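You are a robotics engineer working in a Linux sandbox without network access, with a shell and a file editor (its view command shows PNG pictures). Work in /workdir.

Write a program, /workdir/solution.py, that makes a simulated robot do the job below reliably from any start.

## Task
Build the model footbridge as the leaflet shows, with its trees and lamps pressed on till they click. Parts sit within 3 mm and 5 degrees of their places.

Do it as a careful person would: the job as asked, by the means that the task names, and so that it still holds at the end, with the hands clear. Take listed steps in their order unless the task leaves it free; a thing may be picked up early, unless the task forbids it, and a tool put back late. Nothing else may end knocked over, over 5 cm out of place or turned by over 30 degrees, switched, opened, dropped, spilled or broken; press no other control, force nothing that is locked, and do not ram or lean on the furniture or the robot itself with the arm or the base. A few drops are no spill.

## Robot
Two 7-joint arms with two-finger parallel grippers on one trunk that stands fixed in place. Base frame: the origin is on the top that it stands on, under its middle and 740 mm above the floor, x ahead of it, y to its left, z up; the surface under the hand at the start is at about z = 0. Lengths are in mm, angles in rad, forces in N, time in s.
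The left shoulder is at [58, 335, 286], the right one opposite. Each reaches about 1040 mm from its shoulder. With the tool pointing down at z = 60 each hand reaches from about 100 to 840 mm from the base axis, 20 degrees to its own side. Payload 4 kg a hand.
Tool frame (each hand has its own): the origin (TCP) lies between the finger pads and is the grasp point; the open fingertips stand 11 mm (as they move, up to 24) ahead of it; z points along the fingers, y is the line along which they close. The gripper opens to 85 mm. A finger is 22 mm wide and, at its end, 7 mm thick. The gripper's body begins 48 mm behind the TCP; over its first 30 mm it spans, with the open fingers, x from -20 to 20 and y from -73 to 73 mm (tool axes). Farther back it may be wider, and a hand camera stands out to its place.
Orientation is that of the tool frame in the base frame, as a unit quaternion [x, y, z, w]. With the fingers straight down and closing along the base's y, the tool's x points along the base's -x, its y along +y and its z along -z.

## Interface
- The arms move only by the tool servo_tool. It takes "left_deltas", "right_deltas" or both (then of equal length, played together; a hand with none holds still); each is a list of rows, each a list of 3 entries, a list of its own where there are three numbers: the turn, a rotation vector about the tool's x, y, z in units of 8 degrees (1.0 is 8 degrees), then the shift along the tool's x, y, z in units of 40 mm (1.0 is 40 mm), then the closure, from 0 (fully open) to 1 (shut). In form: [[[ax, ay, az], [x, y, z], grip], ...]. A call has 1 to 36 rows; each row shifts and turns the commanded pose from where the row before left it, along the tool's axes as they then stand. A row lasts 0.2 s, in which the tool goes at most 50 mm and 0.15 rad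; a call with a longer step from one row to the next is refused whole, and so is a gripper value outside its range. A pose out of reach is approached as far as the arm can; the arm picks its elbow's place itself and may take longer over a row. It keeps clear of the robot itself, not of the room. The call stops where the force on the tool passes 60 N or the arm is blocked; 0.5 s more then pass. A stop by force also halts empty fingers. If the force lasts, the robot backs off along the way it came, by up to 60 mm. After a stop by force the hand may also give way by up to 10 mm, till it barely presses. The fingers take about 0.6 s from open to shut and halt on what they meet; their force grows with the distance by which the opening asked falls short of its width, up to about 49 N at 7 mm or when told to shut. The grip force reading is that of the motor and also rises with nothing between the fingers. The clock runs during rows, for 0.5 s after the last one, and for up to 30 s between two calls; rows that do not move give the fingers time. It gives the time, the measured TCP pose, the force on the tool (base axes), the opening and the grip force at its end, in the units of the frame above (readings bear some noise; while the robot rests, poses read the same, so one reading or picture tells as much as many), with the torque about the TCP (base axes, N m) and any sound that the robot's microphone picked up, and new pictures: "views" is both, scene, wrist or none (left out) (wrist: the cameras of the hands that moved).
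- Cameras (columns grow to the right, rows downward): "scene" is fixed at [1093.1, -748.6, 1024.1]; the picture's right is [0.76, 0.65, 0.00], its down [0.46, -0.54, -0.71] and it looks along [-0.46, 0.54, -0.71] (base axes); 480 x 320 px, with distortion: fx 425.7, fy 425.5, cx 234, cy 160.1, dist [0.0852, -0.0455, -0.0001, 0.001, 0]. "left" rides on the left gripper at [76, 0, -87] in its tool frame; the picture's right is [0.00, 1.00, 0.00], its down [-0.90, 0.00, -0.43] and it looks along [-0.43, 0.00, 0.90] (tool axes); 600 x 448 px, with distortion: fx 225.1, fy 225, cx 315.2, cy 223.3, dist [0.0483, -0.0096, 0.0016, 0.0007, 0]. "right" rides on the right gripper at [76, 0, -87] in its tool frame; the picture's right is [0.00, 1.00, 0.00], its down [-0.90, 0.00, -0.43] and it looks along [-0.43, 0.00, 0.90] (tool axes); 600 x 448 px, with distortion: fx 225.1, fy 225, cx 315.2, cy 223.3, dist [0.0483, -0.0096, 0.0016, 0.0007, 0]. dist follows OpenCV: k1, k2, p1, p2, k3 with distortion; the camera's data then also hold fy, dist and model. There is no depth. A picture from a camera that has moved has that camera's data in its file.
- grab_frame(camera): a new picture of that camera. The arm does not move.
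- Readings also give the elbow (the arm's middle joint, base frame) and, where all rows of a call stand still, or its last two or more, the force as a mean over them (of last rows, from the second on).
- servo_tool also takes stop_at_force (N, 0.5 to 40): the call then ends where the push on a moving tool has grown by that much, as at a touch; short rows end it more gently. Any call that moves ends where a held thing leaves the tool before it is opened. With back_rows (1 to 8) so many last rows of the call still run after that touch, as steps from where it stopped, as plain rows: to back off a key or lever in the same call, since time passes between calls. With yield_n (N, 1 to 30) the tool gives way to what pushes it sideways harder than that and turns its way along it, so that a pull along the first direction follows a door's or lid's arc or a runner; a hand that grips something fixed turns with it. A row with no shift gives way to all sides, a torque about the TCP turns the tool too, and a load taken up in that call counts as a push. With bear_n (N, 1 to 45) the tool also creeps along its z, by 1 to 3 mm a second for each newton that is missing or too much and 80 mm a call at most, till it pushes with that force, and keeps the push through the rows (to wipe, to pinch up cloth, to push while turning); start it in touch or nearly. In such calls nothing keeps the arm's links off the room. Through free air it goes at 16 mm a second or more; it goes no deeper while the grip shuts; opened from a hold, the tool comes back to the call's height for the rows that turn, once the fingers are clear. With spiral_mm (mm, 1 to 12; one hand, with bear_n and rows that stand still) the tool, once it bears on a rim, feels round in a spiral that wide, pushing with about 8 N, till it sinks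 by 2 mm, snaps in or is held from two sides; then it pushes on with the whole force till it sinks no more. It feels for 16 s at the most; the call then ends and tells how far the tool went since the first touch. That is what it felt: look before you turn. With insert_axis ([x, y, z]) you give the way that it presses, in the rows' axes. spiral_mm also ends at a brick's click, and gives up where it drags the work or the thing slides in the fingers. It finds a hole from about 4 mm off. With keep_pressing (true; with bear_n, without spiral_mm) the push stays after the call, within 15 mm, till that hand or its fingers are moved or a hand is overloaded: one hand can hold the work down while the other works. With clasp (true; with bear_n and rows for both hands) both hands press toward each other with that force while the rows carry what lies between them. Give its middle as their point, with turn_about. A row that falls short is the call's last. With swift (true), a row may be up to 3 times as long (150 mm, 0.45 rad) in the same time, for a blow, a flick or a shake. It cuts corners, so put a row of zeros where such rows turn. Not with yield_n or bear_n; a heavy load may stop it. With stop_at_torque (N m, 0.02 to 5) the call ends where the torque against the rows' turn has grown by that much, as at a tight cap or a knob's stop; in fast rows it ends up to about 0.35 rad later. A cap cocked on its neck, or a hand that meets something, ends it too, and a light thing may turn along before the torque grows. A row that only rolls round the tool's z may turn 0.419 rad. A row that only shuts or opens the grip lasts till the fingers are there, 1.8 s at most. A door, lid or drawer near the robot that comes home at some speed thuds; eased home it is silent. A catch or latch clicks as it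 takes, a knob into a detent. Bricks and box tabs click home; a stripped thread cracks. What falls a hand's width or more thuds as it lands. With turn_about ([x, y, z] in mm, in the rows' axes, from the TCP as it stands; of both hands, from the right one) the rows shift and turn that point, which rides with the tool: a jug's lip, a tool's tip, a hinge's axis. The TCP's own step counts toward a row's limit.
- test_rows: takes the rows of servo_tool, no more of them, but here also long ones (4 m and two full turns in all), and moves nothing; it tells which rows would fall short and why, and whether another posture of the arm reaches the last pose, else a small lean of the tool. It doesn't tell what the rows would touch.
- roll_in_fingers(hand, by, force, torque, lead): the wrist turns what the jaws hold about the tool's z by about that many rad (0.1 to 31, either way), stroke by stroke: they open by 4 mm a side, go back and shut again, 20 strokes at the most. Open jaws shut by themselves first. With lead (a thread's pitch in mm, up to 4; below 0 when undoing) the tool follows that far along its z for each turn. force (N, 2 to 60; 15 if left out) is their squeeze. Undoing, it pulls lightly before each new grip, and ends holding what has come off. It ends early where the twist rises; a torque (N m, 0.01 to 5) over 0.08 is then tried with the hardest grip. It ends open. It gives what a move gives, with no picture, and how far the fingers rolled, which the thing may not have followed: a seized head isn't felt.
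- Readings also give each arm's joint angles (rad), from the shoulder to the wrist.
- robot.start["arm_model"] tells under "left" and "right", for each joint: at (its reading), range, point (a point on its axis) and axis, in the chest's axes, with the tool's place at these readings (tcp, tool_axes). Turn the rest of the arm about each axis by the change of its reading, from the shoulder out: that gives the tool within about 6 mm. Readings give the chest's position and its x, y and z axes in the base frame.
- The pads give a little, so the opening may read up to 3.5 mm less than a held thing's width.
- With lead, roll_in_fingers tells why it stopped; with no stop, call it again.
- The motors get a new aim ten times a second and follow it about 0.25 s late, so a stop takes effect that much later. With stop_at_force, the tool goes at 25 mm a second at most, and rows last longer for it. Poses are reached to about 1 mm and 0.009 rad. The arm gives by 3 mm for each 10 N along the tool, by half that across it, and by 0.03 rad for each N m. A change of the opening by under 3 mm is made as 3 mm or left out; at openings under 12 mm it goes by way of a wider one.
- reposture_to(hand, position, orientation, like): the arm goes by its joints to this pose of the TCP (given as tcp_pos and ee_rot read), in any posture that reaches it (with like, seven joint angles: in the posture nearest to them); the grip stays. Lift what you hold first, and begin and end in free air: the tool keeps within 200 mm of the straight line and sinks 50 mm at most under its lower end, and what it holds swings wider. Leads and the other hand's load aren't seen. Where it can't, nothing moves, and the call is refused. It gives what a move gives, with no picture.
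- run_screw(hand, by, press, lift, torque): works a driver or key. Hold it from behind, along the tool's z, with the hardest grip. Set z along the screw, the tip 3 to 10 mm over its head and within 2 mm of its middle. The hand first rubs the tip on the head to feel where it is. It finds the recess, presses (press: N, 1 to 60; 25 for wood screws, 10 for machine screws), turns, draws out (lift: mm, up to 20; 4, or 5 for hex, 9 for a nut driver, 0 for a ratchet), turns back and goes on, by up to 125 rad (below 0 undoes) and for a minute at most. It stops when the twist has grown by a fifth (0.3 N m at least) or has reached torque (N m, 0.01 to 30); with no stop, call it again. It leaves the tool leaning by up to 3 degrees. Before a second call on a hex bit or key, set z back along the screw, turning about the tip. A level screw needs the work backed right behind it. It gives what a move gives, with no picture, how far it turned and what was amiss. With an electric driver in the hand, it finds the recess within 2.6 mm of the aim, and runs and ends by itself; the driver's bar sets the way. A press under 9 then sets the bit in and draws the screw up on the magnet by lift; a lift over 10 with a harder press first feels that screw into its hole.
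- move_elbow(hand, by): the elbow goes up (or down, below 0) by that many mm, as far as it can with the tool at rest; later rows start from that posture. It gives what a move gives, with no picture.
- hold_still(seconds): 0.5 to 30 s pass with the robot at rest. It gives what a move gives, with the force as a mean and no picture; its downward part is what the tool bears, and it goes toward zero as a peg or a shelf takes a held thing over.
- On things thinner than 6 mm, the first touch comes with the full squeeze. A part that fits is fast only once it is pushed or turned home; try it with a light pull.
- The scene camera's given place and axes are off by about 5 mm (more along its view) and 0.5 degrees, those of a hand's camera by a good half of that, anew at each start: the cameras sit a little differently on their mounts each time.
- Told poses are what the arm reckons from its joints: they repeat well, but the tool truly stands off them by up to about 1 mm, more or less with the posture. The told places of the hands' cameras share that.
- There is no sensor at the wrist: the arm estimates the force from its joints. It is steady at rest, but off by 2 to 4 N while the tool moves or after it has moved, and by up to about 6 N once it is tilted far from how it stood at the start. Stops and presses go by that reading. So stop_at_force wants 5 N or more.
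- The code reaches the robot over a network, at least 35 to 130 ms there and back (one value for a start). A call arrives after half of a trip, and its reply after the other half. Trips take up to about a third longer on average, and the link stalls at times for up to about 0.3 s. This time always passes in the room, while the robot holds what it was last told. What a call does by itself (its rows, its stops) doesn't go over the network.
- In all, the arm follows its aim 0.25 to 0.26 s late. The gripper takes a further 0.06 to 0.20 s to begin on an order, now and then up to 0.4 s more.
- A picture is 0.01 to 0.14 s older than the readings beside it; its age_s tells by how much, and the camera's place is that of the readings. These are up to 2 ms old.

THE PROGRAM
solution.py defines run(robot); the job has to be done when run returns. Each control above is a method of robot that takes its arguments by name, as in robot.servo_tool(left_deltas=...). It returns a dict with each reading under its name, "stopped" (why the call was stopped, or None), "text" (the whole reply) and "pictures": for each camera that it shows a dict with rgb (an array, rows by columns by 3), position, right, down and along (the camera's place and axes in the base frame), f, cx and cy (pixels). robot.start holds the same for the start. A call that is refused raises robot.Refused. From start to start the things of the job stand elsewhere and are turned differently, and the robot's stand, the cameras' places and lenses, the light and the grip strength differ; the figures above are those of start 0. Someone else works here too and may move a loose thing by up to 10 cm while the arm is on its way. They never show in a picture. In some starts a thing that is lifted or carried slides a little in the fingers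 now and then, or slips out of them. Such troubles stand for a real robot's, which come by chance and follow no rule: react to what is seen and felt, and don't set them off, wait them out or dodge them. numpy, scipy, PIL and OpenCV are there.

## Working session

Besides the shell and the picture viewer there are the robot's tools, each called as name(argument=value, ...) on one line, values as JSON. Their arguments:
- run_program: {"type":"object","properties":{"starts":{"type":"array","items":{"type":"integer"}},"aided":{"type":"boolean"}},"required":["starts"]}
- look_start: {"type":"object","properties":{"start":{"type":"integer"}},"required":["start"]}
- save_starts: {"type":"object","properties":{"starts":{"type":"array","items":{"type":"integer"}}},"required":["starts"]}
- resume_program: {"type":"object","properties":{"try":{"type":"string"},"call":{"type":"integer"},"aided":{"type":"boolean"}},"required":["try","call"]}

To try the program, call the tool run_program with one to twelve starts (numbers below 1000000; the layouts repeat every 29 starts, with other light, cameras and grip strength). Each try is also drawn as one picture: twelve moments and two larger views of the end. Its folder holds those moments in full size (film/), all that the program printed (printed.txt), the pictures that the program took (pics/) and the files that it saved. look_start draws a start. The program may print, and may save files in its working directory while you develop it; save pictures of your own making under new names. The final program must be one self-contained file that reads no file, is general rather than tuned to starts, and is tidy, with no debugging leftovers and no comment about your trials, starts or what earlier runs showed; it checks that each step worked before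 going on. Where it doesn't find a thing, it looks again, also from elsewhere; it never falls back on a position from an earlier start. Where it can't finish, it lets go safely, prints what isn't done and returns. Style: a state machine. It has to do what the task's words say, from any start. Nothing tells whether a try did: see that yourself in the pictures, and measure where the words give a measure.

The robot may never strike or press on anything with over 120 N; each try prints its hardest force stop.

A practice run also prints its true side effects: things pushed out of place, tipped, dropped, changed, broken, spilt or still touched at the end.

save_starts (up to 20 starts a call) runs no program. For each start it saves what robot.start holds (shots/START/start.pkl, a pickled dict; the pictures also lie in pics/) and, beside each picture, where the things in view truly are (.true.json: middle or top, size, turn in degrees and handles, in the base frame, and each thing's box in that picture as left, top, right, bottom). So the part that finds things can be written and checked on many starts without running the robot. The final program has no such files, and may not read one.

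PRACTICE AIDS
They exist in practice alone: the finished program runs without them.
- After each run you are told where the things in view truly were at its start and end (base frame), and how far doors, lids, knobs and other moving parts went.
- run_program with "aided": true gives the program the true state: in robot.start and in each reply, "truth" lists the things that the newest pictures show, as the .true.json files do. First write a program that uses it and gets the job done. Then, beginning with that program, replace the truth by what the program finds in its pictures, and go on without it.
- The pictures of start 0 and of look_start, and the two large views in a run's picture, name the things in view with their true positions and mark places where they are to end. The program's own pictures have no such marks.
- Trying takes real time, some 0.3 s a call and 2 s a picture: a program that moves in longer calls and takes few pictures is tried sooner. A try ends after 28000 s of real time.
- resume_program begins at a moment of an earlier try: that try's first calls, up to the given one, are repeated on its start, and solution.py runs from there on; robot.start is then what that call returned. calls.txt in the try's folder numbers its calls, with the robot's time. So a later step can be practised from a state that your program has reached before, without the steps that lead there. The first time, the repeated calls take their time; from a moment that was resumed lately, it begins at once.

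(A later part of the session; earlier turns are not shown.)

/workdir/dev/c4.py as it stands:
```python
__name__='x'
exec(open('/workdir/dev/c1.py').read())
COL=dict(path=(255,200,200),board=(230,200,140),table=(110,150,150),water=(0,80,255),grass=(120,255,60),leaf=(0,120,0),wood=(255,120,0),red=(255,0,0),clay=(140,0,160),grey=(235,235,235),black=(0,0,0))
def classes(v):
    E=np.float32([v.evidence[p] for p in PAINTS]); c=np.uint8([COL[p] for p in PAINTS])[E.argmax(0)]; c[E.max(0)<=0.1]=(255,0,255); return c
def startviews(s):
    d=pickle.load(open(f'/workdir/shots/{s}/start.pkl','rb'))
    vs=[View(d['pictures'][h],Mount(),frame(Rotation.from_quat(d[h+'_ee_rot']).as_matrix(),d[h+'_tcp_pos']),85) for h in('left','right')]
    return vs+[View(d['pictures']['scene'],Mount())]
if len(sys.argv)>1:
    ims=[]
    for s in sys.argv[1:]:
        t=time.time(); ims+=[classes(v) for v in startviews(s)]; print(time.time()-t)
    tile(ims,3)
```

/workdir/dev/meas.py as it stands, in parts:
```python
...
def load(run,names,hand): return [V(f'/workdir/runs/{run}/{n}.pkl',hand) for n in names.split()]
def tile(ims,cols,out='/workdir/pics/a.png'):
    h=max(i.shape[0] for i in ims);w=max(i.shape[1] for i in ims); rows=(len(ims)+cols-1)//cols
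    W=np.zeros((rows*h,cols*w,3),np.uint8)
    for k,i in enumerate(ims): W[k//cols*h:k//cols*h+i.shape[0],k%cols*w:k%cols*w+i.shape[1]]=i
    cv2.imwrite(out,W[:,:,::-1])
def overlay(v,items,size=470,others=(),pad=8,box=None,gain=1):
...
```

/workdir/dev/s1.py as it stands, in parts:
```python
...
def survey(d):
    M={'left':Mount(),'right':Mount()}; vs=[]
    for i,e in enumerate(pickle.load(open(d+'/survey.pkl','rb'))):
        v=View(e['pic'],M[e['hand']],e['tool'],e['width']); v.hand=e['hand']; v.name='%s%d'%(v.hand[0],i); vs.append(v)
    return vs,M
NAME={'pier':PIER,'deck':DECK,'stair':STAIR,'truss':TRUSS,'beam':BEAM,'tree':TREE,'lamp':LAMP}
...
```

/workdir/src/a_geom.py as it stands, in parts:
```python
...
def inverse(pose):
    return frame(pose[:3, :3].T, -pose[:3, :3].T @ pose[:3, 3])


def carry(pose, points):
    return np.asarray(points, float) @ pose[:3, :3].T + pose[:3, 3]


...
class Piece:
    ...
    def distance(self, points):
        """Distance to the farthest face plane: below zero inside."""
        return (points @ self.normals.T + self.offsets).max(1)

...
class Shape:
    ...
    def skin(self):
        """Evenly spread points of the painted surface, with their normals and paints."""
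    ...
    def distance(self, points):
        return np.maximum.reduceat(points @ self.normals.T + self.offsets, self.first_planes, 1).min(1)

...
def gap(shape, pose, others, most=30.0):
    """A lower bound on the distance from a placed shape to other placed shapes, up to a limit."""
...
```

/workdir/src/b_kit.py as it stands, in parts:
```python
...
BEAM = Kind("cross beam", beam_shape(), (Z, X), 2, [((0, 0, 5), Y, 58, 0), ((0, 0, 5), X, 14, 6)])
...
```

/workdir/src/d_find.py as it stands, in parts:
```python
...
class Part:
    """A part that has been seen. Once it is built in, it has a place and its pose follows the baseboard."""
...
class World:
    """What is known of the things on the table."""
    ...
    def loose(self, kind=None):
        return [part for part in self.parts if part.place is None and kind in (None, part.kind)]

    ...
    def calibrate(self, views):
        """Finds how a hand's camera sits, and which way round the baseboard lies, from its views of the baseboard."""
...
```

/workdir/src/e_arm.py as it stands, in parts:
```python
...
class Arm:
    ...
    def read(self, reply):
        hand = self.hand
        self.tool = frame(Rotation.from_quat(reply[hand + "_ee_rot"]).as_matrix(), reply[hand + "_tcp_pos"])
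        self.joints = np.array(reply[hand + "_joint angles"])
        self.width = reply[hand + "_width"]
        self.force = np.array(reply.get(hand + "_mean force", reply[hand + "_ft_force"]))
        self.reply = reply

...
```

```bash
cd /workdir && cat src/d_find.py src/e_arm.py
```

```text
# ---------------------------------------------------------------- finding things

def spins(angles):
    """Turns about the vertical, as an array of poses."""
    poses = np.tile(np.eye(4), (len(angles), 1, 1))
    poses[:, :3, :3] = Rotation.from_rotvec(np.outer(angles, Z)).as_matrix()
    return poses


def first_guesses(kind, rests, seeds, votes, levels, random, count=4000):
    """Poses at rest on one of the levels, each with a point of its surface over a seed."""
    shape = kind.shape
    _, cells, crowd = np.unique(np.round(seeds / (0.3 * shape.radius)), axis=0, return_inverse=True, return_counts=True)
    chance = votes ** 2 / crowd[cells.ravel()]
    seeds = random.choice(seeds, count, p=chance / chance.sum())
    rests = np.array([shift(-kind.lowest(rest) * Z) @ rest for rest in rests])
    poses = spins(random.uniform(0, 2 * np.pi, count)) @ random.choice(rests, count)
    anchors = np.einsum("nij,nj->ni", poses[:, :3, :3], random.choice(kind.look.skin[0], count))
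    poses[:, :2, 3] = (seeds - anchors)[:, :2]
    poses[:, 2, 3] += random.choice(levels, count)
    return poses


def jiggled(kind, poses, step, random, tumbling):
    """Poses shifted and turned at random by about a step; tumbling, some also tilt, rise or sink."""
    count, shape = len(poses), kind.shape
    moves = random.normal(size=(count, 6)) * step * random.lognormal(-0.3, 0.6, (count, 1))
    moves[:, [0, 1, 5]] *= tumbling * (random.random((count, 1)) < 0.5)
    moved = poses.copy()
    moved[:, :3, :3] = Rotation.from_rotvec(moves[:, :3] * 1.6 / shape.radius).as_matrix() @ poses[:, :3, :3]
    moved[:, :3, 3] += (poses - moved)[:, :3, :3] @ shape.middle + moves[:, 3:]
    moved[:, 2, 3] -= np.minimum((moved[:, 2, :3] @ shape.corners.T).min(1) + moved[:, 2, 3], 0)
    return moved


def climb(kind, palette, poses, random, step, wanted, tumbling=False):
    """Lets the better poses climb to the colours that suit them, and gives the best distinct ones."""
    scores = palette.scores(poses)
    for kept, tries, share in ((200, 12, 1), (120, 16, 0.7), (70, 24, 0.5), (40, 30, 0.35), (30, 40, 0.25),
                               (24, 40, 0.17), (24, 40, 0.1)):
        best = np.argsort(-scores)[:kept]
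        poses, scores = poses[best], scores[best]
        tried = jiggled(kind, np.repeat(poses, tries, 0), step * share, random, tumbling)
        results = palette.scores(tried).reshape(-1, tries)
        better = np.flatnonzero(results.max(1) > scores)
        poses[better] = tried[better * tries + results.argmax(1)[better]]
        scores[better] = results.max(1)[better]
    distinct = []
    for pose in poses[np.argsort(-scores)]:
        if all(distance > 0.8 * step or angle > 20 for distance, angle in (kind.mismatch(pose, d) for d in distinct)):
            distinct.append(pose)
    return distinct[:wanted]


def level_prior(kind, pose, mm=4.0):
    """A thing that lies flat may shift and turn, but not tilt or rise."""
    degrees = np.degrees(1.5 * mm / kind.shape.radius)
    return Prior(pose, np.array([0.01, 0.01, degrees]), np.array([mm, mm, 0.02]), about=kind.shape.middle)


def find_flat(kind, views, random, level, expected=None):
    """Finds one of the big things, which lie flat on a known level: anywhere, or around an expected pose."""
    palette = Palette(views, kind.look)
    if expected is None:
        seeds, votes = palette.seeds(level + 25, random)
        if len(seeds) == 0:
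            return None
        poses = first_guesses(kind, kind.rests, seeds, votes, [level], random, 12000)
    else:
        poses = shift(expected[:3, 3]) @ spins(random.uniform(-0.35, 0.35, 12000)) @ frame(expected[:3, :3])
        poses[:, :2, 3] += random.uniform(-150, 150, (len(poses), 2))
        poses[:, 2, 3] = level - kind.lowest(np.eye(4))
    pose = climb(kind, palette, poses, random, 25, 1)[0]
    total, shown = palette.sums(pose[None])
    return pose if total[0] > 0.25 * shown[0] > 0 else None


def settle(kind, views, pose, levels, screens, reaches=(4, 3, 2)):
    """Fits a pose to the edges; where the thing proves to rest flat on a level, it is fitted as resting there."""
    middle = kind.shape.middle
    pose = fit(views, kind.shape, pose, Prior(pose, 4, 3, about=middle), reaches, screens)
    for rest in kind.rests:
        up = pose[:3, :3] @ rest[2, :3]
        if kind.is_round and abs(rest[2, 2]) < 0.5:
            up = rest[2, 2] * pose[:3, 2] + np.sqrt(1 - rest[2, 2] ** 2) * unit(Z - pose[2, 2] * pose[:3, 2])
        flat = shift(carry(pose, middle)) @ aligning(up, Z) @ frame(pose[:3, :3]) @ shift(-middle)
        rise = min((level - kind.lowest(flat) for level in levels), key=abs)
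        if apart(flat, pose)[1] < 1.5 + 130 / kind.shape.radius and abs(rise) < 2.5:
            flat = shift(rise * Z) @ flat
            return fit(views, kind.shape, flat, level_prior(kind, flat, 2), (2, 2), screens)
    return fit(views, kind.shape, pose, Prior(pose, 3, 2, about=middle), (2, 2), screens)


def nearest_views(views, point, screens, count=6):
    seeing = [view for view in views if view.sees(point[None])[0]]
    return sorted(seeing, key=lambda view: np.linalg.norm(view.eye - point) + 200 * (not view.sees(point[None], screens)[0]))[:count]


class Sighting:
    """A fitted pose of a part, and how well its colours and its edges bear it out."""

    def __init__(self, kind, palette, pose, levels, screens, obstacles):
        views = nearest_views(palette.views, carry(pose, kind.shape.middle), screens)
        self.pose = settle(kind, views, pose, levels, screens)
        self.support, length = edge_support(views, kind.shape, self.pose, screens)
        (total,), (shown,) = palette.sums(self.pose[None])
        self.colour = total / max(shown, 1e-6)
        self.merit = np.sqrt(max(total, 0)) * max(self.support - 0.2, 0) * np.sqrt(length)
        self.is_sound = (self.support > 0.33 and self.colour > 0.03 and length > 4 * kind.shape.radius
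                         and gap(kind.shape, self.pose, obstacles) > -3)


def find_part(kind, views, random, levels, screens, obstacles, blanks):
    """The best sighting of a part of this kind, or None; screens may hide it, and obstacles leave it no room."""
    palette = Palette(views, kind.shape, blanks)
    seeds, votes = palette.seeds(max(levels) + np.ptp(kind.shape.corners[:, 2]), random)
    if len(seeds) == 0:
        return None
    step = 4 + 0.1 * kind.shape.radius
    guesses = []
    for rests, wanted, tumbling in ((kind.rests[:1], 4, False), (kind.rests[1:], 2, False), (kind.rests, 3, True)):
        poses = first_guesses(kind, rests, seeds, votes, levels, random)
        guesses += climb(kind, palette, poses, random, step, wanted, tumbling)
    scores = palette.scores(np.array(guesses))
    sightings = [Sighting(kind, palette, pose, levels, screens, obstacles)
                 for pose, score in zip(guesses, scores) if score > max(0.3 * scores.max(), 0)]
    for _ in range(2):
        best = max(sightings, key=lambda seen: seen.merit * (0.3 + seen.is_sound), default=None)
        if best and best.support < 0.55:
            sightings += [Sighting(kind, palette, pose, levels, screens, obstacles)
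                          for pose in jiggled(kind, np.tile(best.pose, (4, 1, 1)), 3, random, True)]
    return max((seen for seen in sightings if seen.is_sound), key=lambda seen: seen.merit, default=None)


def table_extent(views, board):
    """The rectangle, in the project board's axes, in which the pictures show the table."""
    masks = [cv2.erode(np.uint8(view.evidence["table"] > 0.6), np.ones((9, 9)))[::4, ::4] for view in views]
    points = [view.on_level(np.argwhere(mask)[:, ::-1] * 4, TABLE_TOP) for view, mask in zip(views, masks)]
    low, high = np.percentile(carry(inverse(board), np.vstack(points + [board[:3, 3]])), [0.2, 99.8], axis=0)
    return min(low[0], -410), max(high[0], 410), min(low[1], -170), max(high[1], 170)


def facing_robot(pose):
    """Of a flat thing's two like poses, the one whose y points toward the robot."""
    return pose if pose[:2, 1] @ pose[:2, 3] < 0 else pose @ turn(Z, 180)


class Part:
    """A part that has been seen. Once it is built in, it has a place and its pose follows the baseboard."""

    def __init__(self, kind, pose):
        self.kind, self.pose, self.place = kind, pose, None

    @property
    def middle(self):
        return carry(self.pose, self.kind.shape.middle)


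class World:
    """What is known of the things on the table."""

    LEVELS = (TABLE_TOP, BOARD_TOP, BOARD_TOP, BOARD_TOP)

    def __init__(self):
        self.random = np.random.default_rng(0)
        self.baseboard = self.board = self.leaflet = self.extent = None
        self.steps = leaflet_steps()
        self.places = [place for step in self.steps for place in step]
        self.parts = []

    def screens(self, *without):
        """The things that stand up from the table and may hide others."""
        things = [(part.kind.shape, part.pose) for part in self.parts if part not in without]
        return things + ([] if self.leaflet is None else [(LEAFLET.shape, self.leaflet)])

    def obstacles(self, *without):
        flat = (BOARD.shape, self.board), (BASEBOARD.shape, self.baseboard), (TABLE, np.eye(4)), (ROBOT, np.eye(4))
        return self.screens(*without) + [(shape, pose) for shape, pose in flat if pose is not None]

    def blanks(self, views, *without):
        table = self.board @ shift(0, 0, TABLE_TOP - BOARD_TOP)
        return [view.outside(table, *self.extent) | view.covered(self.screens(*without) + [(ROBOT, np.eye(4))], 2)
                for view in views]

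    def loose(self, kind=None):
        return [part for part in self.parts if part.place is None and kind in (None, part.kind)]

    def missing(self, kind):
        return sum(place.kind is kind for place in self.places) - sum(part.kind is kind for part in self.parts)

    def move_baseboard(self, pose):
        for part in self.parts:
            if part.place:
                part.pose = pose @ inverse(self.baseboard) @ part.pose
        self.baseboard = pose

    def calibrate(self, views):
        """Finds how a hand's camera sits, and which way round the baseboard lies, from its views of the baseboard."""
        mount, trials = views[0].mount, []
        for twin in BASEBOARD.twins:
            mount.error, pose = np.eye(4), self.baseboard @ twin
            pose = fit(views, BASEBOARD.shape, pose, level_prior(BASEBOARD, pose), (10, 6, 4, 3, 2, 2), calibrate=True)
            trials.append((edge_support(views, BASEBOARD.shape, pose)[0], pose, mount.error))
        support, self.baseboard, mount.error = max(trials, key=lambda trial: trial[0])
        return support > 0.4

    def find_bench(self, views):
        """Finds the project board, the leaflet and the table's rim."""
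        board = find_flat(BOARD, views, self.random, TABLE_TOP, facing_robot(self.baseboard) @ shift(0, -70, 0))
        if board is None:
            return False
        self.board = fit(views, BOARD.shape, board, level_prior(BOARD, board), (8, 5, 3, 2))
        self.extent = table_extent(views, self.board)
        leaflet = find_flat(LEAFLET, views, self.random, TABLE_TOP, self.board @ shift(0, 190, 0) @ turn(Z, -90))
        if leaflet is not None:
            self.leaflet = fit(views, LEAFLET.shape, leaflet, level_prior(LEAFLET, leaflet), (8, 5, 3, 2))
        return leaflet is not None

    def find_missing(self, views):
        """Searches the views for every part whose place isn't known, the bigger ones first."""
        for kind in (DECK, TRUSS, PIER, STAIR, TREE, BEAM, LAMP):
            while self.missing(kind):
                seen = find_part(kind, views, self.random, self.LEVELS, self.screens(), self.obstacles(),
                                 self.blanks(views))
                if seen is None:
                    break
                self.parts.append(Part(kind, seen.pose))
                self.parts[-1].seen = seen  #DEV


# ---------------------------------------------------------------- the arms

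OPEN = 85.3


def tool_pose(place, camera_heading):
    """The tool pointing straight down, with its camera on the given side."""
    return shift(place) @ turn(Z, camera_heading) @ frame(np.diag([1.0, -1.0, -1.0]))


def attitude(pose):
    """How the tool leans from straight down, as a rotation vector, and the heading of its camera."""
    lean = aligning(-Z, pose[:3, 2])
    return rotvec(lean), heading(lean[:3, :3].T @ pose[:3, 0])


def sweep(start, end, long_way=False, step=45.0):
    """Poses that lead from one to another, a row apart; the turn about the vertical may go the long way round."""
    (lean, side), (last_lean, last_side) = attitude(start), attitude(end)
    spin = (last_side - side + 180) % 360 - 180
    spin -= 360 * np.sign(spin) * long_way
    angle = 1.15 * np.linalg.norm(last_lean - lean) + np.radians(abs(spin))
    count = int(np.ceil(max(apart(start, end)[0] / step, angle / 0.145, 1e-6)))
    return [twist([*(lean + t * (last_lean - lean)), *(start[:3, 3] + t * (end[:3, 3] - start[:3, 3]))])
            @ tool_pose((0, 0, 0), side + t * spin) for t in np.arange(1, count + 1) / count]


def at_height(pose, height):
    return shift(0, 0, max(height - pose[2, 3], 0)) @ pose


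def arch(start, end, height, long_way=False):
    """Up to a height, across, and down."""
    corners = start, at_height(start, height), at_height(end, height), end
    return [pose for i in range(3) if i == 1 or apart(corners[i], corners[i + 1])[0] > 0.01
            for pose in sweep(corners[i], corners[i + 1], long_way and i == 1)]


class Chain:
    """The joints of one arm, to foresee how it follows a path."""

    def __init__(self, model, chest):
        self.zero, self.limits = np.array(model["at"]), np.array(model["range"])
        self.points = carry(chest, model["point"])
        self.axes = np.array(model["axis"]) @ chest[:3, :3].T
        self.tool = chest @ frame(np.array(model["tool_axes"]).T, model["tcp"])
        self.shoulder = self.points[1]

    def forward(self, joints):
        """The tool's pose, and a point on each joint's axis with that axis."""
        turns = np.tile(np.eye(4), (7, 1, 1))
        turns[:, :3, :3] = Rotation.from_rotvec(self.axes * (joints - self.zero)[:, None]).as_matrix()
        turns[:, :3, 3] = self.points - np.einsum("nij,nj->ni", turns[:, :3, :3], self.points)
        links = np.array(list(itertools.accumulate(turns, np.matmul)))
        points = np.einsum("nij,nj->ni", links[:, :3, :3], self.points) + links[:, :3, 3]
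        return links[-1] @ self.tool, points, np.einsum("nij,nj->ni", links[:, :3, :3], self.axes)

    def follow(self, joints, path):
        """The postures along a path, by the least joint motion; None if a joint runs out."""
        postures = []
        for pose in path:
            for _ in range(6):
                tool, points, axes = self.forward(joints)
                miss = np.concatenate([(pose - tool)[:3, 3] / 300, rotvec(pose[:3, :3] @ tool[:3, :3].T)])
                if np.abs(miss).max() < 0.004:
                    break
                rates = np.hstack([np.cross(axes, tool[:3, 3] - points) / 300, axes])
                joints = joints + rates @ np.linalg.solve(rates.T @ rates + 1e-3 * np.eye(6), miss)
            else:
                return None
            if np.any(np.abs(joints - self.limits.mean(1)) > np.ptp(self.limits, axis=1) / 2 - 0.06) or joints[3] < 0.3:
                return None
            postures.append(joints)
        return postures


class Arm:
    """One arm with its gripper and camera; aim is the pose that it was last told."""

    def __init__(self, robot, hand):
        self.robot, self.hand, self.side = robot, hand, 1 if hand == "left" else -1
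        start = robot.start
        self.chain = Chain(start["arm_model"][hand], frame(np.array(start["chest axes"]).T, start["chest position"]))
        self.mount = Mount()
        self.read(start)
        self.aim, self.opening = self.tool, OPEN

    def read(self, reply):
        hand = self.hand
        self.tool = frame(Rotation.from_quat(reply[hand + "_ee_rot"]).as_matrix(), reply[hand + "_tcp_pos"])
        self.joints = np.array(reply[hand + "_joint angles"])
        self.width = reply[hand + "_width"]
        self.force = np.array(reply.get(hand + "_mean force", reply[hand + "_ft_force"]))
        self.reply = reply

    def move(self, path, opening=None, rest=0, **options):
        """Runs along a path and rests there for some rows; tells whether it got through without a stop."""
        if opening is not None:
            self.opening = opening
        path = list(path)
        path += [path[-1] if path else self.aim] * rest
        for first in range(0, len(path), 36):
            part = path[first:first + 36]
            steps = [inverse(a) @ b for a, b in zip([self.aim] + part, part)]
            rows = [[(rotvec(step) / np.radians(8)).tolist(), (step[:3, 3] / 40).tolist(), 1 - self.opening / OPEN]
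                    for step in steps]
            self.read(self.robot.servo_tool(**{self.hand + "_deltas": rows}, **options))
            distance, angle = apart(self.tool, part[-1])
            if self.reply["stopped"] or distance > 8 or angle > 3:
                self.aim = self.tool
                return False
            self.aim = part[-1]
        return True

    def view(self, picture=None):
        picture = picture or self.robot.grab_frame(camera=self.hand)["pictures"][self.hand]
        return View(picture, self.mount, self.tool, self.width)
```

```bash
cd /workdir && cat dev/e3.py dev/meas.py dev/c1.py dev/s1.py dev/s3.py; ls runs; ls runs/006_start1
```

```text
import pickle
np.set_printoptions(precision=2, suppress=True, linewidth=160)
def goto(arm,goals,height):
    for g in goals:
        for lw in (False,True):
            path=arch(arm.aim,g,height,lw); q=arm.chain.follow(arm.joints,path)
            if q:
                ok=arm.move(path,rest=3); return ok
    return False
def viewpoints(arm,point,side,distance):
    across=np.cross(unit((point-arm.chain.shoulder)*[1,1,0]),Z)
    return [shift(point)@turn(across,lean)@tool_pose(distance*Z,side) for lean in (0,15,30,-20,-35)]
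def run(robot):
    rng=np.random.default_rng(0)
    arms=[Arm(robot,h) for h in('left','right')]; log=[]
    def snap(arm,pic=None):
        pic=pic or robot.grab_frame(camera=arm.hand)['pictures'][arm.hand]
        log.append(dict(pic=pic,hand=arm.hand,tool=arm.tool,width=arm.width)); return arm.view(pic)
    vs=[snap(a,robot.start['pictures'][a.hand]) for a in arms]+[View(robot.start['pictures']['scene'],Mount())]
    B=find_flat(BASEBOARD,vs,rng,14)
    U=B if B[:2,1]@B[:2,3]<0 else B@turn(Z,180)
    out=heading(-U[:3,1])
    def park(arm): goto(arm,[tool_pose((330,450*arm.side,320),s) for s in (-90*arm.side,0)],260)
    park(arms[0])
    for arm in arms[::-1]:
        s=arm.side
        for u,v,d,side in [(40,10,120,180),(330,-10,175,180),(470 if s>0 else 390,50,175,-90),(350 if s>0 else 280,50,175,-90),(220,50,175,-90),(60,0,120,-90),(70,0,120,0),(150,-20,175,0),(340,130,175,0)]:
            if s<0 and u==220: continue
            if goto(arm,viewpoints(arm,carry(U,(u*s,-v,0)),out+side*s,d),190): snap(arm)
        park(arm)
    pickle.dump(log,open('survey.pkl','wb'))
import sys,pickle,glob,time
for f in sorted(glob.glob('/workdir/src/*.py')): exec(compile(open(f).read(),f,'exec'))
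np.set_printoptions(precision=2, suppress=True, linewidth=160)
MOUNT={'left':Mount(),'right':Mount()}
def V(f,hand):
    d=pickle.load(open(f,'rb')); L=d['last']
    tool=frame(Rotation.from_quat(L[hand+'_ee_rot']).as_matrix(),L[hand+'_tcp_pos'])
    v=View(d['pic'],MOUNT[hand],tool,L[hand+'_width']); v.name=f.split('/')[-1][:-4]; v.hand=hand; v.last=L
    return v
def ortho(s,T,x0,x1,y0,y1,res):
    xs=np.arange(x0,x1,res);ys=np.arange(y1,y0,-res); gx,gy=np.meshgrid(xs,ys)
    u,ok=s.project(carry(T,np.c_[gx.ravel(),gy.ravel(),0*gx.ravel()])); u[~ok]=-100; u=u.reshape(*gx.shape,2).astype(np.float32)
    return cv2.remap(np.ascontiguousarray(s.rgb),u[...,0],u[...,1],cv2.INTER_CUBIC)
def grid(im,x0,x1,y0,y1,res,step=10):
    im=im.copy(); o=im.copy()
    for x in np.arange(np.ceil(x0/step)*step,x1,step):
        c=int(round((x-x0)/res)); cv2.line(o,(c,0),(c,im.shape[0]),(0,255,255),1); cv2.putText(im,'%d'%x,(c+2,12),0,0.4,(255,0,255),1);cv2.putText(o,'%d'%x,(c+2,12),0,0.4,(255,0,255),1)
    for y in np.arange(np.ceil(y0/step)*step,y1,step):
        r=int(round((y1-y)/res)); cv2.line(o,(0,r),(im.shape[1],r),(0,255,255),1); cv2.putText(im,'%d'%y,(2,r-2),0,0.4,(255,0,255),1);cv2.putText(o,'%d'%y,(2,r-2),0,0.4,(255,0,255),1)
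    return cv2.addWeighted(im,0.65,o,0.35,0)
def og(v,T,x0,x1,y0,y1,res,step=10,gain=1): return grid(np.clip(ortho(v,T,x0,x1,y0,y1,res)*float(gain),0,255).astype(np.uint8),x0,x1,y0,y1,res,step)
def load(run,names,hand): return [V(f'/workdir/runs/{run}/{n}.pkl',hand) for n in names.split()]
def tile(ims,cols,out='/workdir/pics/a.png'):
    h=max(i.shape[0] for i in ims);w=max(i.shape[1] for i in ims); rows=(len(ims)+cols-1)//cols
    W=np.zeros((rows*h,cols*w,3),np.uint8)
    for k,i in enumerate(ims): W[k//cols*h:k//cols*h+i.shape[0],k%cols*w:k%cols*w+i.shape[1]]=i
    cv2.imwrite(out,W[:,:,::-1])
def overlay(v,items,size=470,others=(),pad=8,box=None,gain=1):
    us=[visible_edges(v,s,T,others)[1] for s,T in items]; al=np.vstack(us)
    if box is None:
        if len(al)==0: return np.zeros((size,size,3),np.uint8)
        c=(al.min(0)+al.max(0))/2; r=(al.max(0)-al.min(0)).max()/2+pad
    else: c,r=np.array(box[:2]),box[2]
    sc=size/(2*r); M=np.array([[sc,0,size/2-sc*c[0]],[0,sc,size/2-sc*c[1]]])
    im=cv2.warpAffine(np.clip(v.rgb*float(gain),0,255).astype(np.uint8),M,(size,size),flags=cv2.INTER_CUBIC)
    for k,u in enumerate(us):
        for p in u@M[:,:2].T+M[:,2]: cv2.circle(im,tuple(np.round(p*16).astype(int)),14,[(0,255,255),(255,0,255),(255,255,0),(255,255,255)][k%4],-1,cv2.LINE_AA,4)
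    cv2.putText(im,getattr(v,'name',''),(3,14),0,0.5,(255,0,255),1)
    return im
def show(T): 
    return '%s rot %s'%(T[:3,3],np.degrees(Rotation.from_matrix(T[:3,:3]).as_euler('xyz')))
exec(open('/workdir/dev/meas.py').read())
import json
def truths(s):
    out={}
    for f in glob.glob(f'/workdir/shots/{s}/pics/*.true.json'):
        for t in json.load(open(f))['things']: out[(t['name'],tuple(t['centre']))]=t
    return list(out.values())
STARTS=sorted(int(p.split('/')[-1]) for p in glob.glob('/workdir/shots/*'))
def feat(c):
    c=np.log(c+8.0); return np.stack([c[...,0]-c[...,1],c[...,2]-c[...,1],c.mean(-1)],-1)
if __name__=='__main__':
  rng=np.random.default_rng(0)
  for s in STARTS:
    d=pickle.load(open(f'/workdir/shots/{s}/start.pkl','rb')); T=truths(s)
    b=[t for t in T if 'baseb' in t['name']][0]; B=shift(*b['centre'][:2],28)@turn(Z,b['yaw'])
    tr=[t for t in T if 'truss' in t['name']]; c=np.mean([t['centre'] for t in tr],0); yaw=(tr[0]['yaw']-90)%180
    BD=shift(c[0],c[1],12)@turn(Z,yaw)@shift(337.5,-20,0)
    line='%2d'%s
    for cam in ('right','left','scene'):
        v=View(d['pictures'][cam],Mount())
        def col(T,x0,x1,y0,y1):
            p,ok=v.project(carry(T,np.c_[rng.uniform(x0,x1,400),rng.uniform(y0,y1,400),np.zeros(400)]))
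            return np.median(feat(sample(v.rgb.astype(np.float32),p[ok])),0) if ok.sum()>30 else np.full(3,np.nan)
        bd=col(BD,-250,380,-40,150) if cam=='left' else col(BD,-280,300,-55,-5)
        line+=' | %s bd %s'%(cam[0],bd)
        if cam=='right': line+=' water %s grass %s table %s'%(col(B,-40,40,-60,60)-bd,col(B,80,115,-60,60)-bd,col(BD@shift(0,0,-12),-250,250,165,185)-bd)
    print(line)
import sys; ARGS=sys.argv[1:]; sys.argv=sys.argv[:1]
exec(open('/workdir/dev/c4.py').read())
def survey(d):
    M={'left':Mount(),'right':Mount()}; vs=[]
    for i,e in enumerate(pickle.load(open(d+'/survey.pkl','rb'))):
        v=View(e['pic'],M[e['hand']],e['tool'],e['width']); v.hand=e['hand']; v.name='%s%d'%(v.hand[0],i); vs.append(v)
    return vs,M
NAME={'pier':PIER,'deck':DECK,'stair':STAIR,'truss':TRUSS,'beam':BEAM,'tree':TREE,'lamp':LAMP}
def truth_near(T,name,p):
    c=[t for t in T if name in t['name'].replace('street','')]; t=min(c,key=lambda t:np.linalg.norm(np.array(t['centre'])-p)); return t
if __name__=='x' and ARGS:
  for d in ARGS:
    s=int(d.split('start')[1]); T=truths(s); vs,M=survey(d); rng=np.random.default_rng(0); t0=time.time()
    B=find_flat(BASEBOARD,vs,rng,14)
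    for h in('right','left'):
        own=[v for v in vs if v.hand==h]
        res=[]
        for tw in BASEBOARD.twins if h=='right' else [np.eye(4)]:
            M[h].error=np.eye(4)
            P=fit(own,BASEBOARD.shape,B@tw,level_prior(BASEBOARD,B@tw),(10,6,4,3,2,2),calibrate=True); res.append((edge_support(own,BASEBOARD.shape,P)[0],P,M[h].error))
        sup,B,M[h].error=max(res,key=lambda r:r[0])
    U=B if B[:2,1]@B[:2,3]<0 else B@turn(Z,180)
    BD=find_flat(BOARD,vs,rng,0,U@shift(0,-70,0)); BD=fit(vs,BOARD.shape,BD,level_prior(BOARD,BD),(8,5,3,2))
    LF=find_flat(LEAFLET,vs,rng,0,BD@shift(0,190,0)@turn(Z,-90)); LF=fit(vs,LEAFLET.shape,LF,level_prior(LEAFLET,LF),(8,5,3,2))
    ext=table_extent(vs,BD); print('==',s,'board',BD[:2,3].round(),round(heading(BD[:3,0])),'leaflet',(LF@shift(-96,0,0))[:2,3].round(),round(heading(LF[:3,0])),np.round(ext),'%.1fs'%(time.time()-t0))
    known=[(LEAFLET.shape,LF)]; vs=vs[2:]
    blanks=[v.outside(BD@shift(0,0,-12),*ext)|v.covered(known) for v in vs]
    for name,n in (('deck',1),('truss',2),('pier',2),('stair',2),('tree',2),('beam',3),('lamp',2)):
        k=NAME[name]
        line=name
        for i in range(n+1):
            R=find_part(k,vs,rng,[0,12,12,12],known,blanks)
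            if not R: line+=' none'; continue
            R.sort(key=lambda r:-np.sqrt(max(r[1],0))*r[3]**2); P=R[0][0]; m=carry(P,k.shape.middle); t=truth_near(T,name,m); r=R[0]
            e=np.linalg.norm(m-t['centre']); te=abs(angle_between(P[:3,2],Z)-t['tilt'])
            line+=' | %s%.2f %.2f s%.2f'%('X ' if i==n else '',r[1],r[1]/max(r[2],1e-9),r[3])+(' g%.0f'%r[5] if r[5]<-1 else '')+(' BAD %.0f %.0f'%(e,te) if i<n and (e>2.5 or te>2.5) else '')
            if i<n: known.append((k.shape,P)); blanks=[b|v.covered(known[-1:],2) for b,v in zip(blanks,vs)]
        print(line,flush=True)
    print('%.0fs'%(time.time()-t0))
    A=[v for v in vs]
    tile([overlay(v,known[1:],450,box=(300,224,300)) for v in vs][:16],4)
import sys; A2=sys.argv[1:]; sys.argv=sys.argv[:1]
exec(open('/workdir/dev/s1.py').read())
def world_of(d):
    vs,M=survey(d); w=World(); w.baseboard=find_flat(BASEBOARD,vs,w.random,14)
    for h in('right','left'): w.calibrate([v for v in vs if v.hand==h])
    w.find_bench(vs); return w,vs
for d in A2:
    s=int(d.split('start')[1]); T=truths(s); t0=time.time(); w,vs=world_of(d); w.find_missing(vs[2:])
    line='%2d %.0fs bd%s lf%s%d '%(s,time.time()-t0,w.board[:2,3].round().astype(int),(w.leaflet@shift(-96,0,0))[:2,3].round().astype(int),round(heading(w.leaflet[:3,0])))
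    for n,k in NAME.items():
        line+='|'+n[:3]
        for p in w.loose(k):
            t=truth_near(T,n,p.middle); e=np.linalg.norm(p.middle-t['centre']); te=abs(angle_between(p.pose[:3,2],Z)-t['tilt'])
            if n=='beam': te=min(te,abs(180-te))
            line+=' %.2f'%p.seen.support+(' BAD(%.0f,%.0f,c%.2f)'%(e,te,p.seen.colour) if e>3 or te>3 else '')
        line+=' MISS'*w.missing(k)
    print(line); pickle.dump((w.baseboard,w.board,w.leaflet,w.extent,[(p.kind.name,p.pose) for p in w.parts]),open(d+'/world.pkl','wb'))
003_start0
004_start0
005_start0
005_start11
005_start17
006_start1
006_start10
006_start18
006_start20
006_start22
006_start23
006_start24
006_start25
006_start26
006_start8
calls.txt
det.txt
film
film.png
pics
printed.txt
solution.py
survey.pkl
world.pkl
```

View /workdir/start0/pics/000_scene.png

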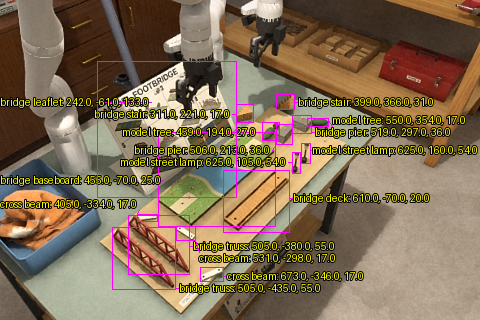

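```bash
cd /workdir && python3 - <<'E'
import re
p='src/a_geom.py'; s=open(p).read()
s+='''

def overlap(shape, pose, others):
    """How deep the surface of a placed shape reaches into other placed shapes."""
    points = carry(pose, np.vstack([shape.skin[0], shape.corners]))
    return max([-other.distance(carry(inverse(other_pose), points)).min() for other, other_pose in others] + [0])
'''
open(p,'w').write(s)
p='src/d_find.py'; s=open(p).read()
s=s.replace("and gap(kind.shape, self.pose, obstacles) > -3)","and overlap(kind.shape, self.pose, obstacles) < 4.8)")
open(p,'w').write(s)
E
export OMP_NUM_THREADS=1; time (ls -d runs/00[56]_* | xargs -P2 -I{} python3 dev/s3.py {})
```

```text
 0 50s bd[526 -70] lf[238 -66]-1 |pie 0.59 0.57|dec 0.78|sta 0.78 0.69|tru 0.54 0.55|bea 0.85 0.82 0.50 BAD(67,80,c0.78)|tre 0.78 0.78|lam 0.84 0.81
 1 38s bd[ 475 -119] lf[173 -48]1 |pie 0.54 0.53|dec 0.76|sta 0.70 0.64|tru 0.47 0.51|bea 0.80 0.51 BAD(1,59,c0.38) 0.44 BAD(89,3,c0.76)|tre 0.76 0.72|lam 0.78 0.77
17 55s bd[ 528 -164] lf[ 227 -192]3 |pie 0.45 0.47|dec 0.54|sta 0.56 0.65|tru 0.43 0.45|bea 0.50 BAD(1,76,c0.45) 0.40 BAD(48,83,c0.67) 0.74|tre 0.69 0.70|lam 0.71 0.66
10 48s bd[525 -70] lf[176 -50]-2 |pie 0.54 0.52|dec 0.63|sta 0.79 0.71|tru 0.52 0.55|bea 0.45 BAD(44,7,c0.68) 0.83 0.84|tre 0.73 0.79|lam 0.83 0.81
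18 55s bd[526 -70] lf[212 -72]2 |pie 0.56 0.52|dec 0.58|sta 0.55 MISS|tru 0.44 0.48|bea 0.73 0.45 BAD(50,90,c0.62) 0.71|tre 0.82 0.80|lam 0.81 0.82
20 50s bd[525 -69] lf[214 -55]-4 |pie 0.50 0.45|dec 0.71|sta 0.73 0.69|tru 0.49 0.45|bea 0.64 0.51 BAD(2,81,c0.27) 0.47 BAD(118,79,c0.76)|tre 0.69 0.71|lam 0.78 0.77
22 44s bd[524 -70] lf[206 -42]2 |pie 0.45 0.51|dec 0.68|sta 0.61 0.59|tru 0.50 0.43|bea 0.68 0.44 BAD(93,7,c0.68) 0.62|tre 0.65 0.59|lam 0.71 0.68
23 46s bd[524 -70] lf[201  -1]7 |pie 0.57 0.52|dec 0.72|sta 0.60 0.80|tru 0.47 0.50|bea 0.76 0.74 0.43 BAD(118,90,c0.79)|tre 0.81 0.81|lam 0.83 0.81
24 52s bd[ 525 -120] lf[214 -21]-1 |pie 0.46 0.45|dec 0.69|sta 0.65 0.54|tru 0.50 0.52|bea 0.71 BAD(0,3,c0.54) 0.43 BAD(84,11,c0.70) 0.66 BAD(1,8,c0.49)|tre 0.72 0.67|lam 0.73 0.74
25 44s bd[525 -70] lf[231 -74]0 |pie 0.60 0.57|dec 0.75|sta 0.66 0.75|tru 0.43 0.41|bea 0.67 MISS MISS|tre 0.72 0.71|lam 0.79 0.82
26 41s bd[526 -63] lf[217 -55]-7 |pie 0.48 0.50|dec 0.76|sta 0.63 0.61|tru 0.49 0.54|bea 0.78 0.44 BAD(108,8,c0.73) 0.78|tre 0.70 0.73|lam 0.72 0.76
 8 46s bd[ 525 -120] lf[203 -23]12 |pie 0.50 0.51|dec 0.68|sta 0.60 0.68|tru 0.43 0.49|bea 0.69 0.76 0.41 BAD(55,3,c0.69)|tre 0.77 0.76|lam 0.82 0.80Traceback (most recent call last):
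  File "/workdir/dev/s3.py", line 8, in <module>
    s=int(d.split('start')[1]); T=truths(s); t0=time.time(); w,vs=world_of(d); w.find_missing(vs[2:])
                                                                               ~~~~~~~~~~~~~~^^^^^^^^
  File "/workdir/src/d_find.py", line 225, in find_missing
    seen = find_part(kind, views, self.random, self.LEVELS, self.screens(), self.obstacles(),
                     self.blanks(views))
  File "/workdir/src/d_find.py", line 132, in find_part
    sightings += [Sighting(kind, palette, pose, levels, screens, obstacles)
                  ~~~~~~~~^^^^^^^^^^^^^^^^^^^^^^^^^^^^^^^^^^^^^^^^^^^^^^^^^
  File "/workdir/src/d_find.py", line 106, in __init__
    self.pose = settle(kind, views, pose, levels, screens)
                ~~~~~~^^^^^^^^^^^^^^^^^^^^^^^^^^^^^^^^^^^^
  File "/workdir/src/d_find.py", line 83, in settle
    pose = fit(views, kind.shape, pose, Prior(pose, 4, 3, about=middle), reaches, screens)
  File "/workdir/src/c_view.py", line 218, in fit
    mount = views[0].mount
            ~~~~~^^^
IndexError: list index out of range

real	5m28.991s
user	10m9.812s
sys	0m4.998s
```

```bash
cd /workdir && cat > dev/s4.py <<'E'
import sys; A2=sys.argv[1:]; sys.argv=sys.argv[:1]
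exec(open('/workdir/dev/s1.py').read())
KIND={k.name:k for k in NAME.values()}
def world_of(d):
    vs,M=survey(d); w=World(); w.baseboard,w.board,w.leaflet,w.extent,parts=pickle.load(open(d+'/world.pkl','rb'))
    for h in('right','left'): w.calibrate([v for v in vs if v.hand==h])
    w.parts=[Part(KIND[n],p) for n,p in parts]
    return w,vs
E
cat > /tmp/t.py <<'E'
exec(open('/workdir/dev/s4.py').read())
ims=[]
for d in ['runs/005_start0','runs/006_start1','runs/006_start25']:
    w,vs=world_of(d)
    for v in vs:
        if v.name in ('r3','r4','r5'):
            ims.append(overlay(v,[(p.kind.shape,p.pose) for p in w.loose(BEAM)],600,box=(300,224,300)))
tile(ims,3)
E
python3 /tmp/t.py
```

```text
(no output)
```

View /workdir/pics/a.png

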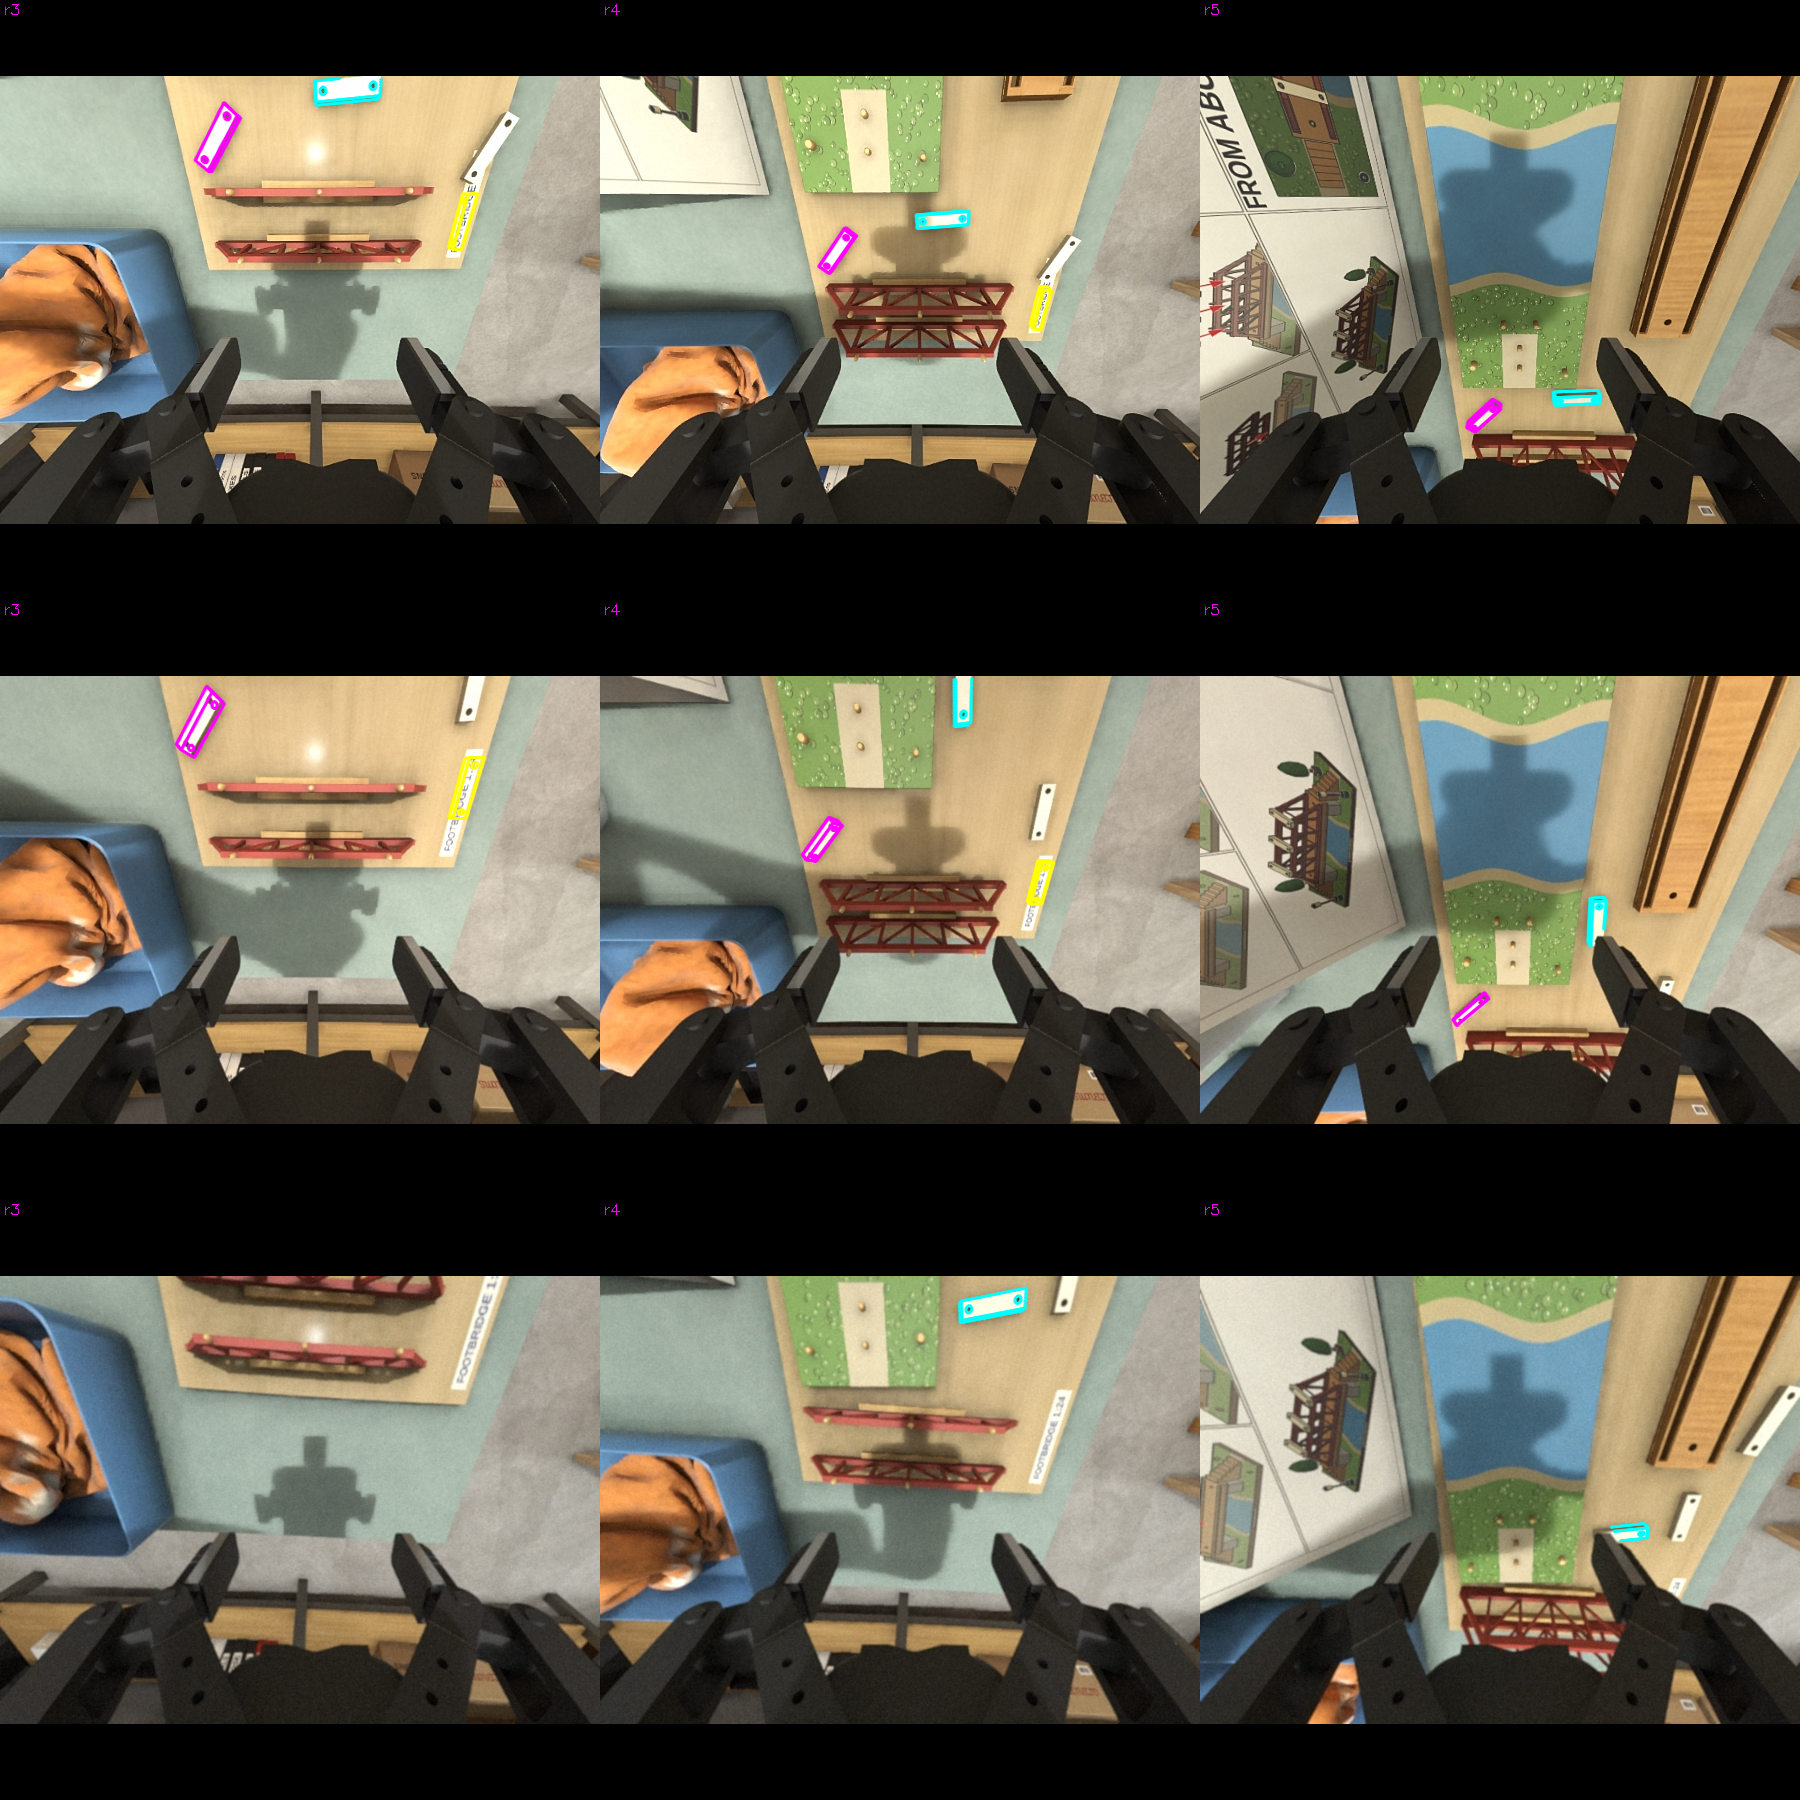

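```bash
cd /workdir && cat > /tmp/t.py <<'E'
exec(open('/workdir/dev/s4.py').read())
ims=[]
for d in ['runs/005_start0','runs/006_start1','runs/006_start25']:
    w,vs=world_of(d)
    v=[v for v in vs if v.name=='r4'][0]
    ims.append(og(v,w.board,-410,-250,-170,-110,0.3,10))
tile(ims,1)
E
python3 /tmp/t.py
```

```text
(no output)
```

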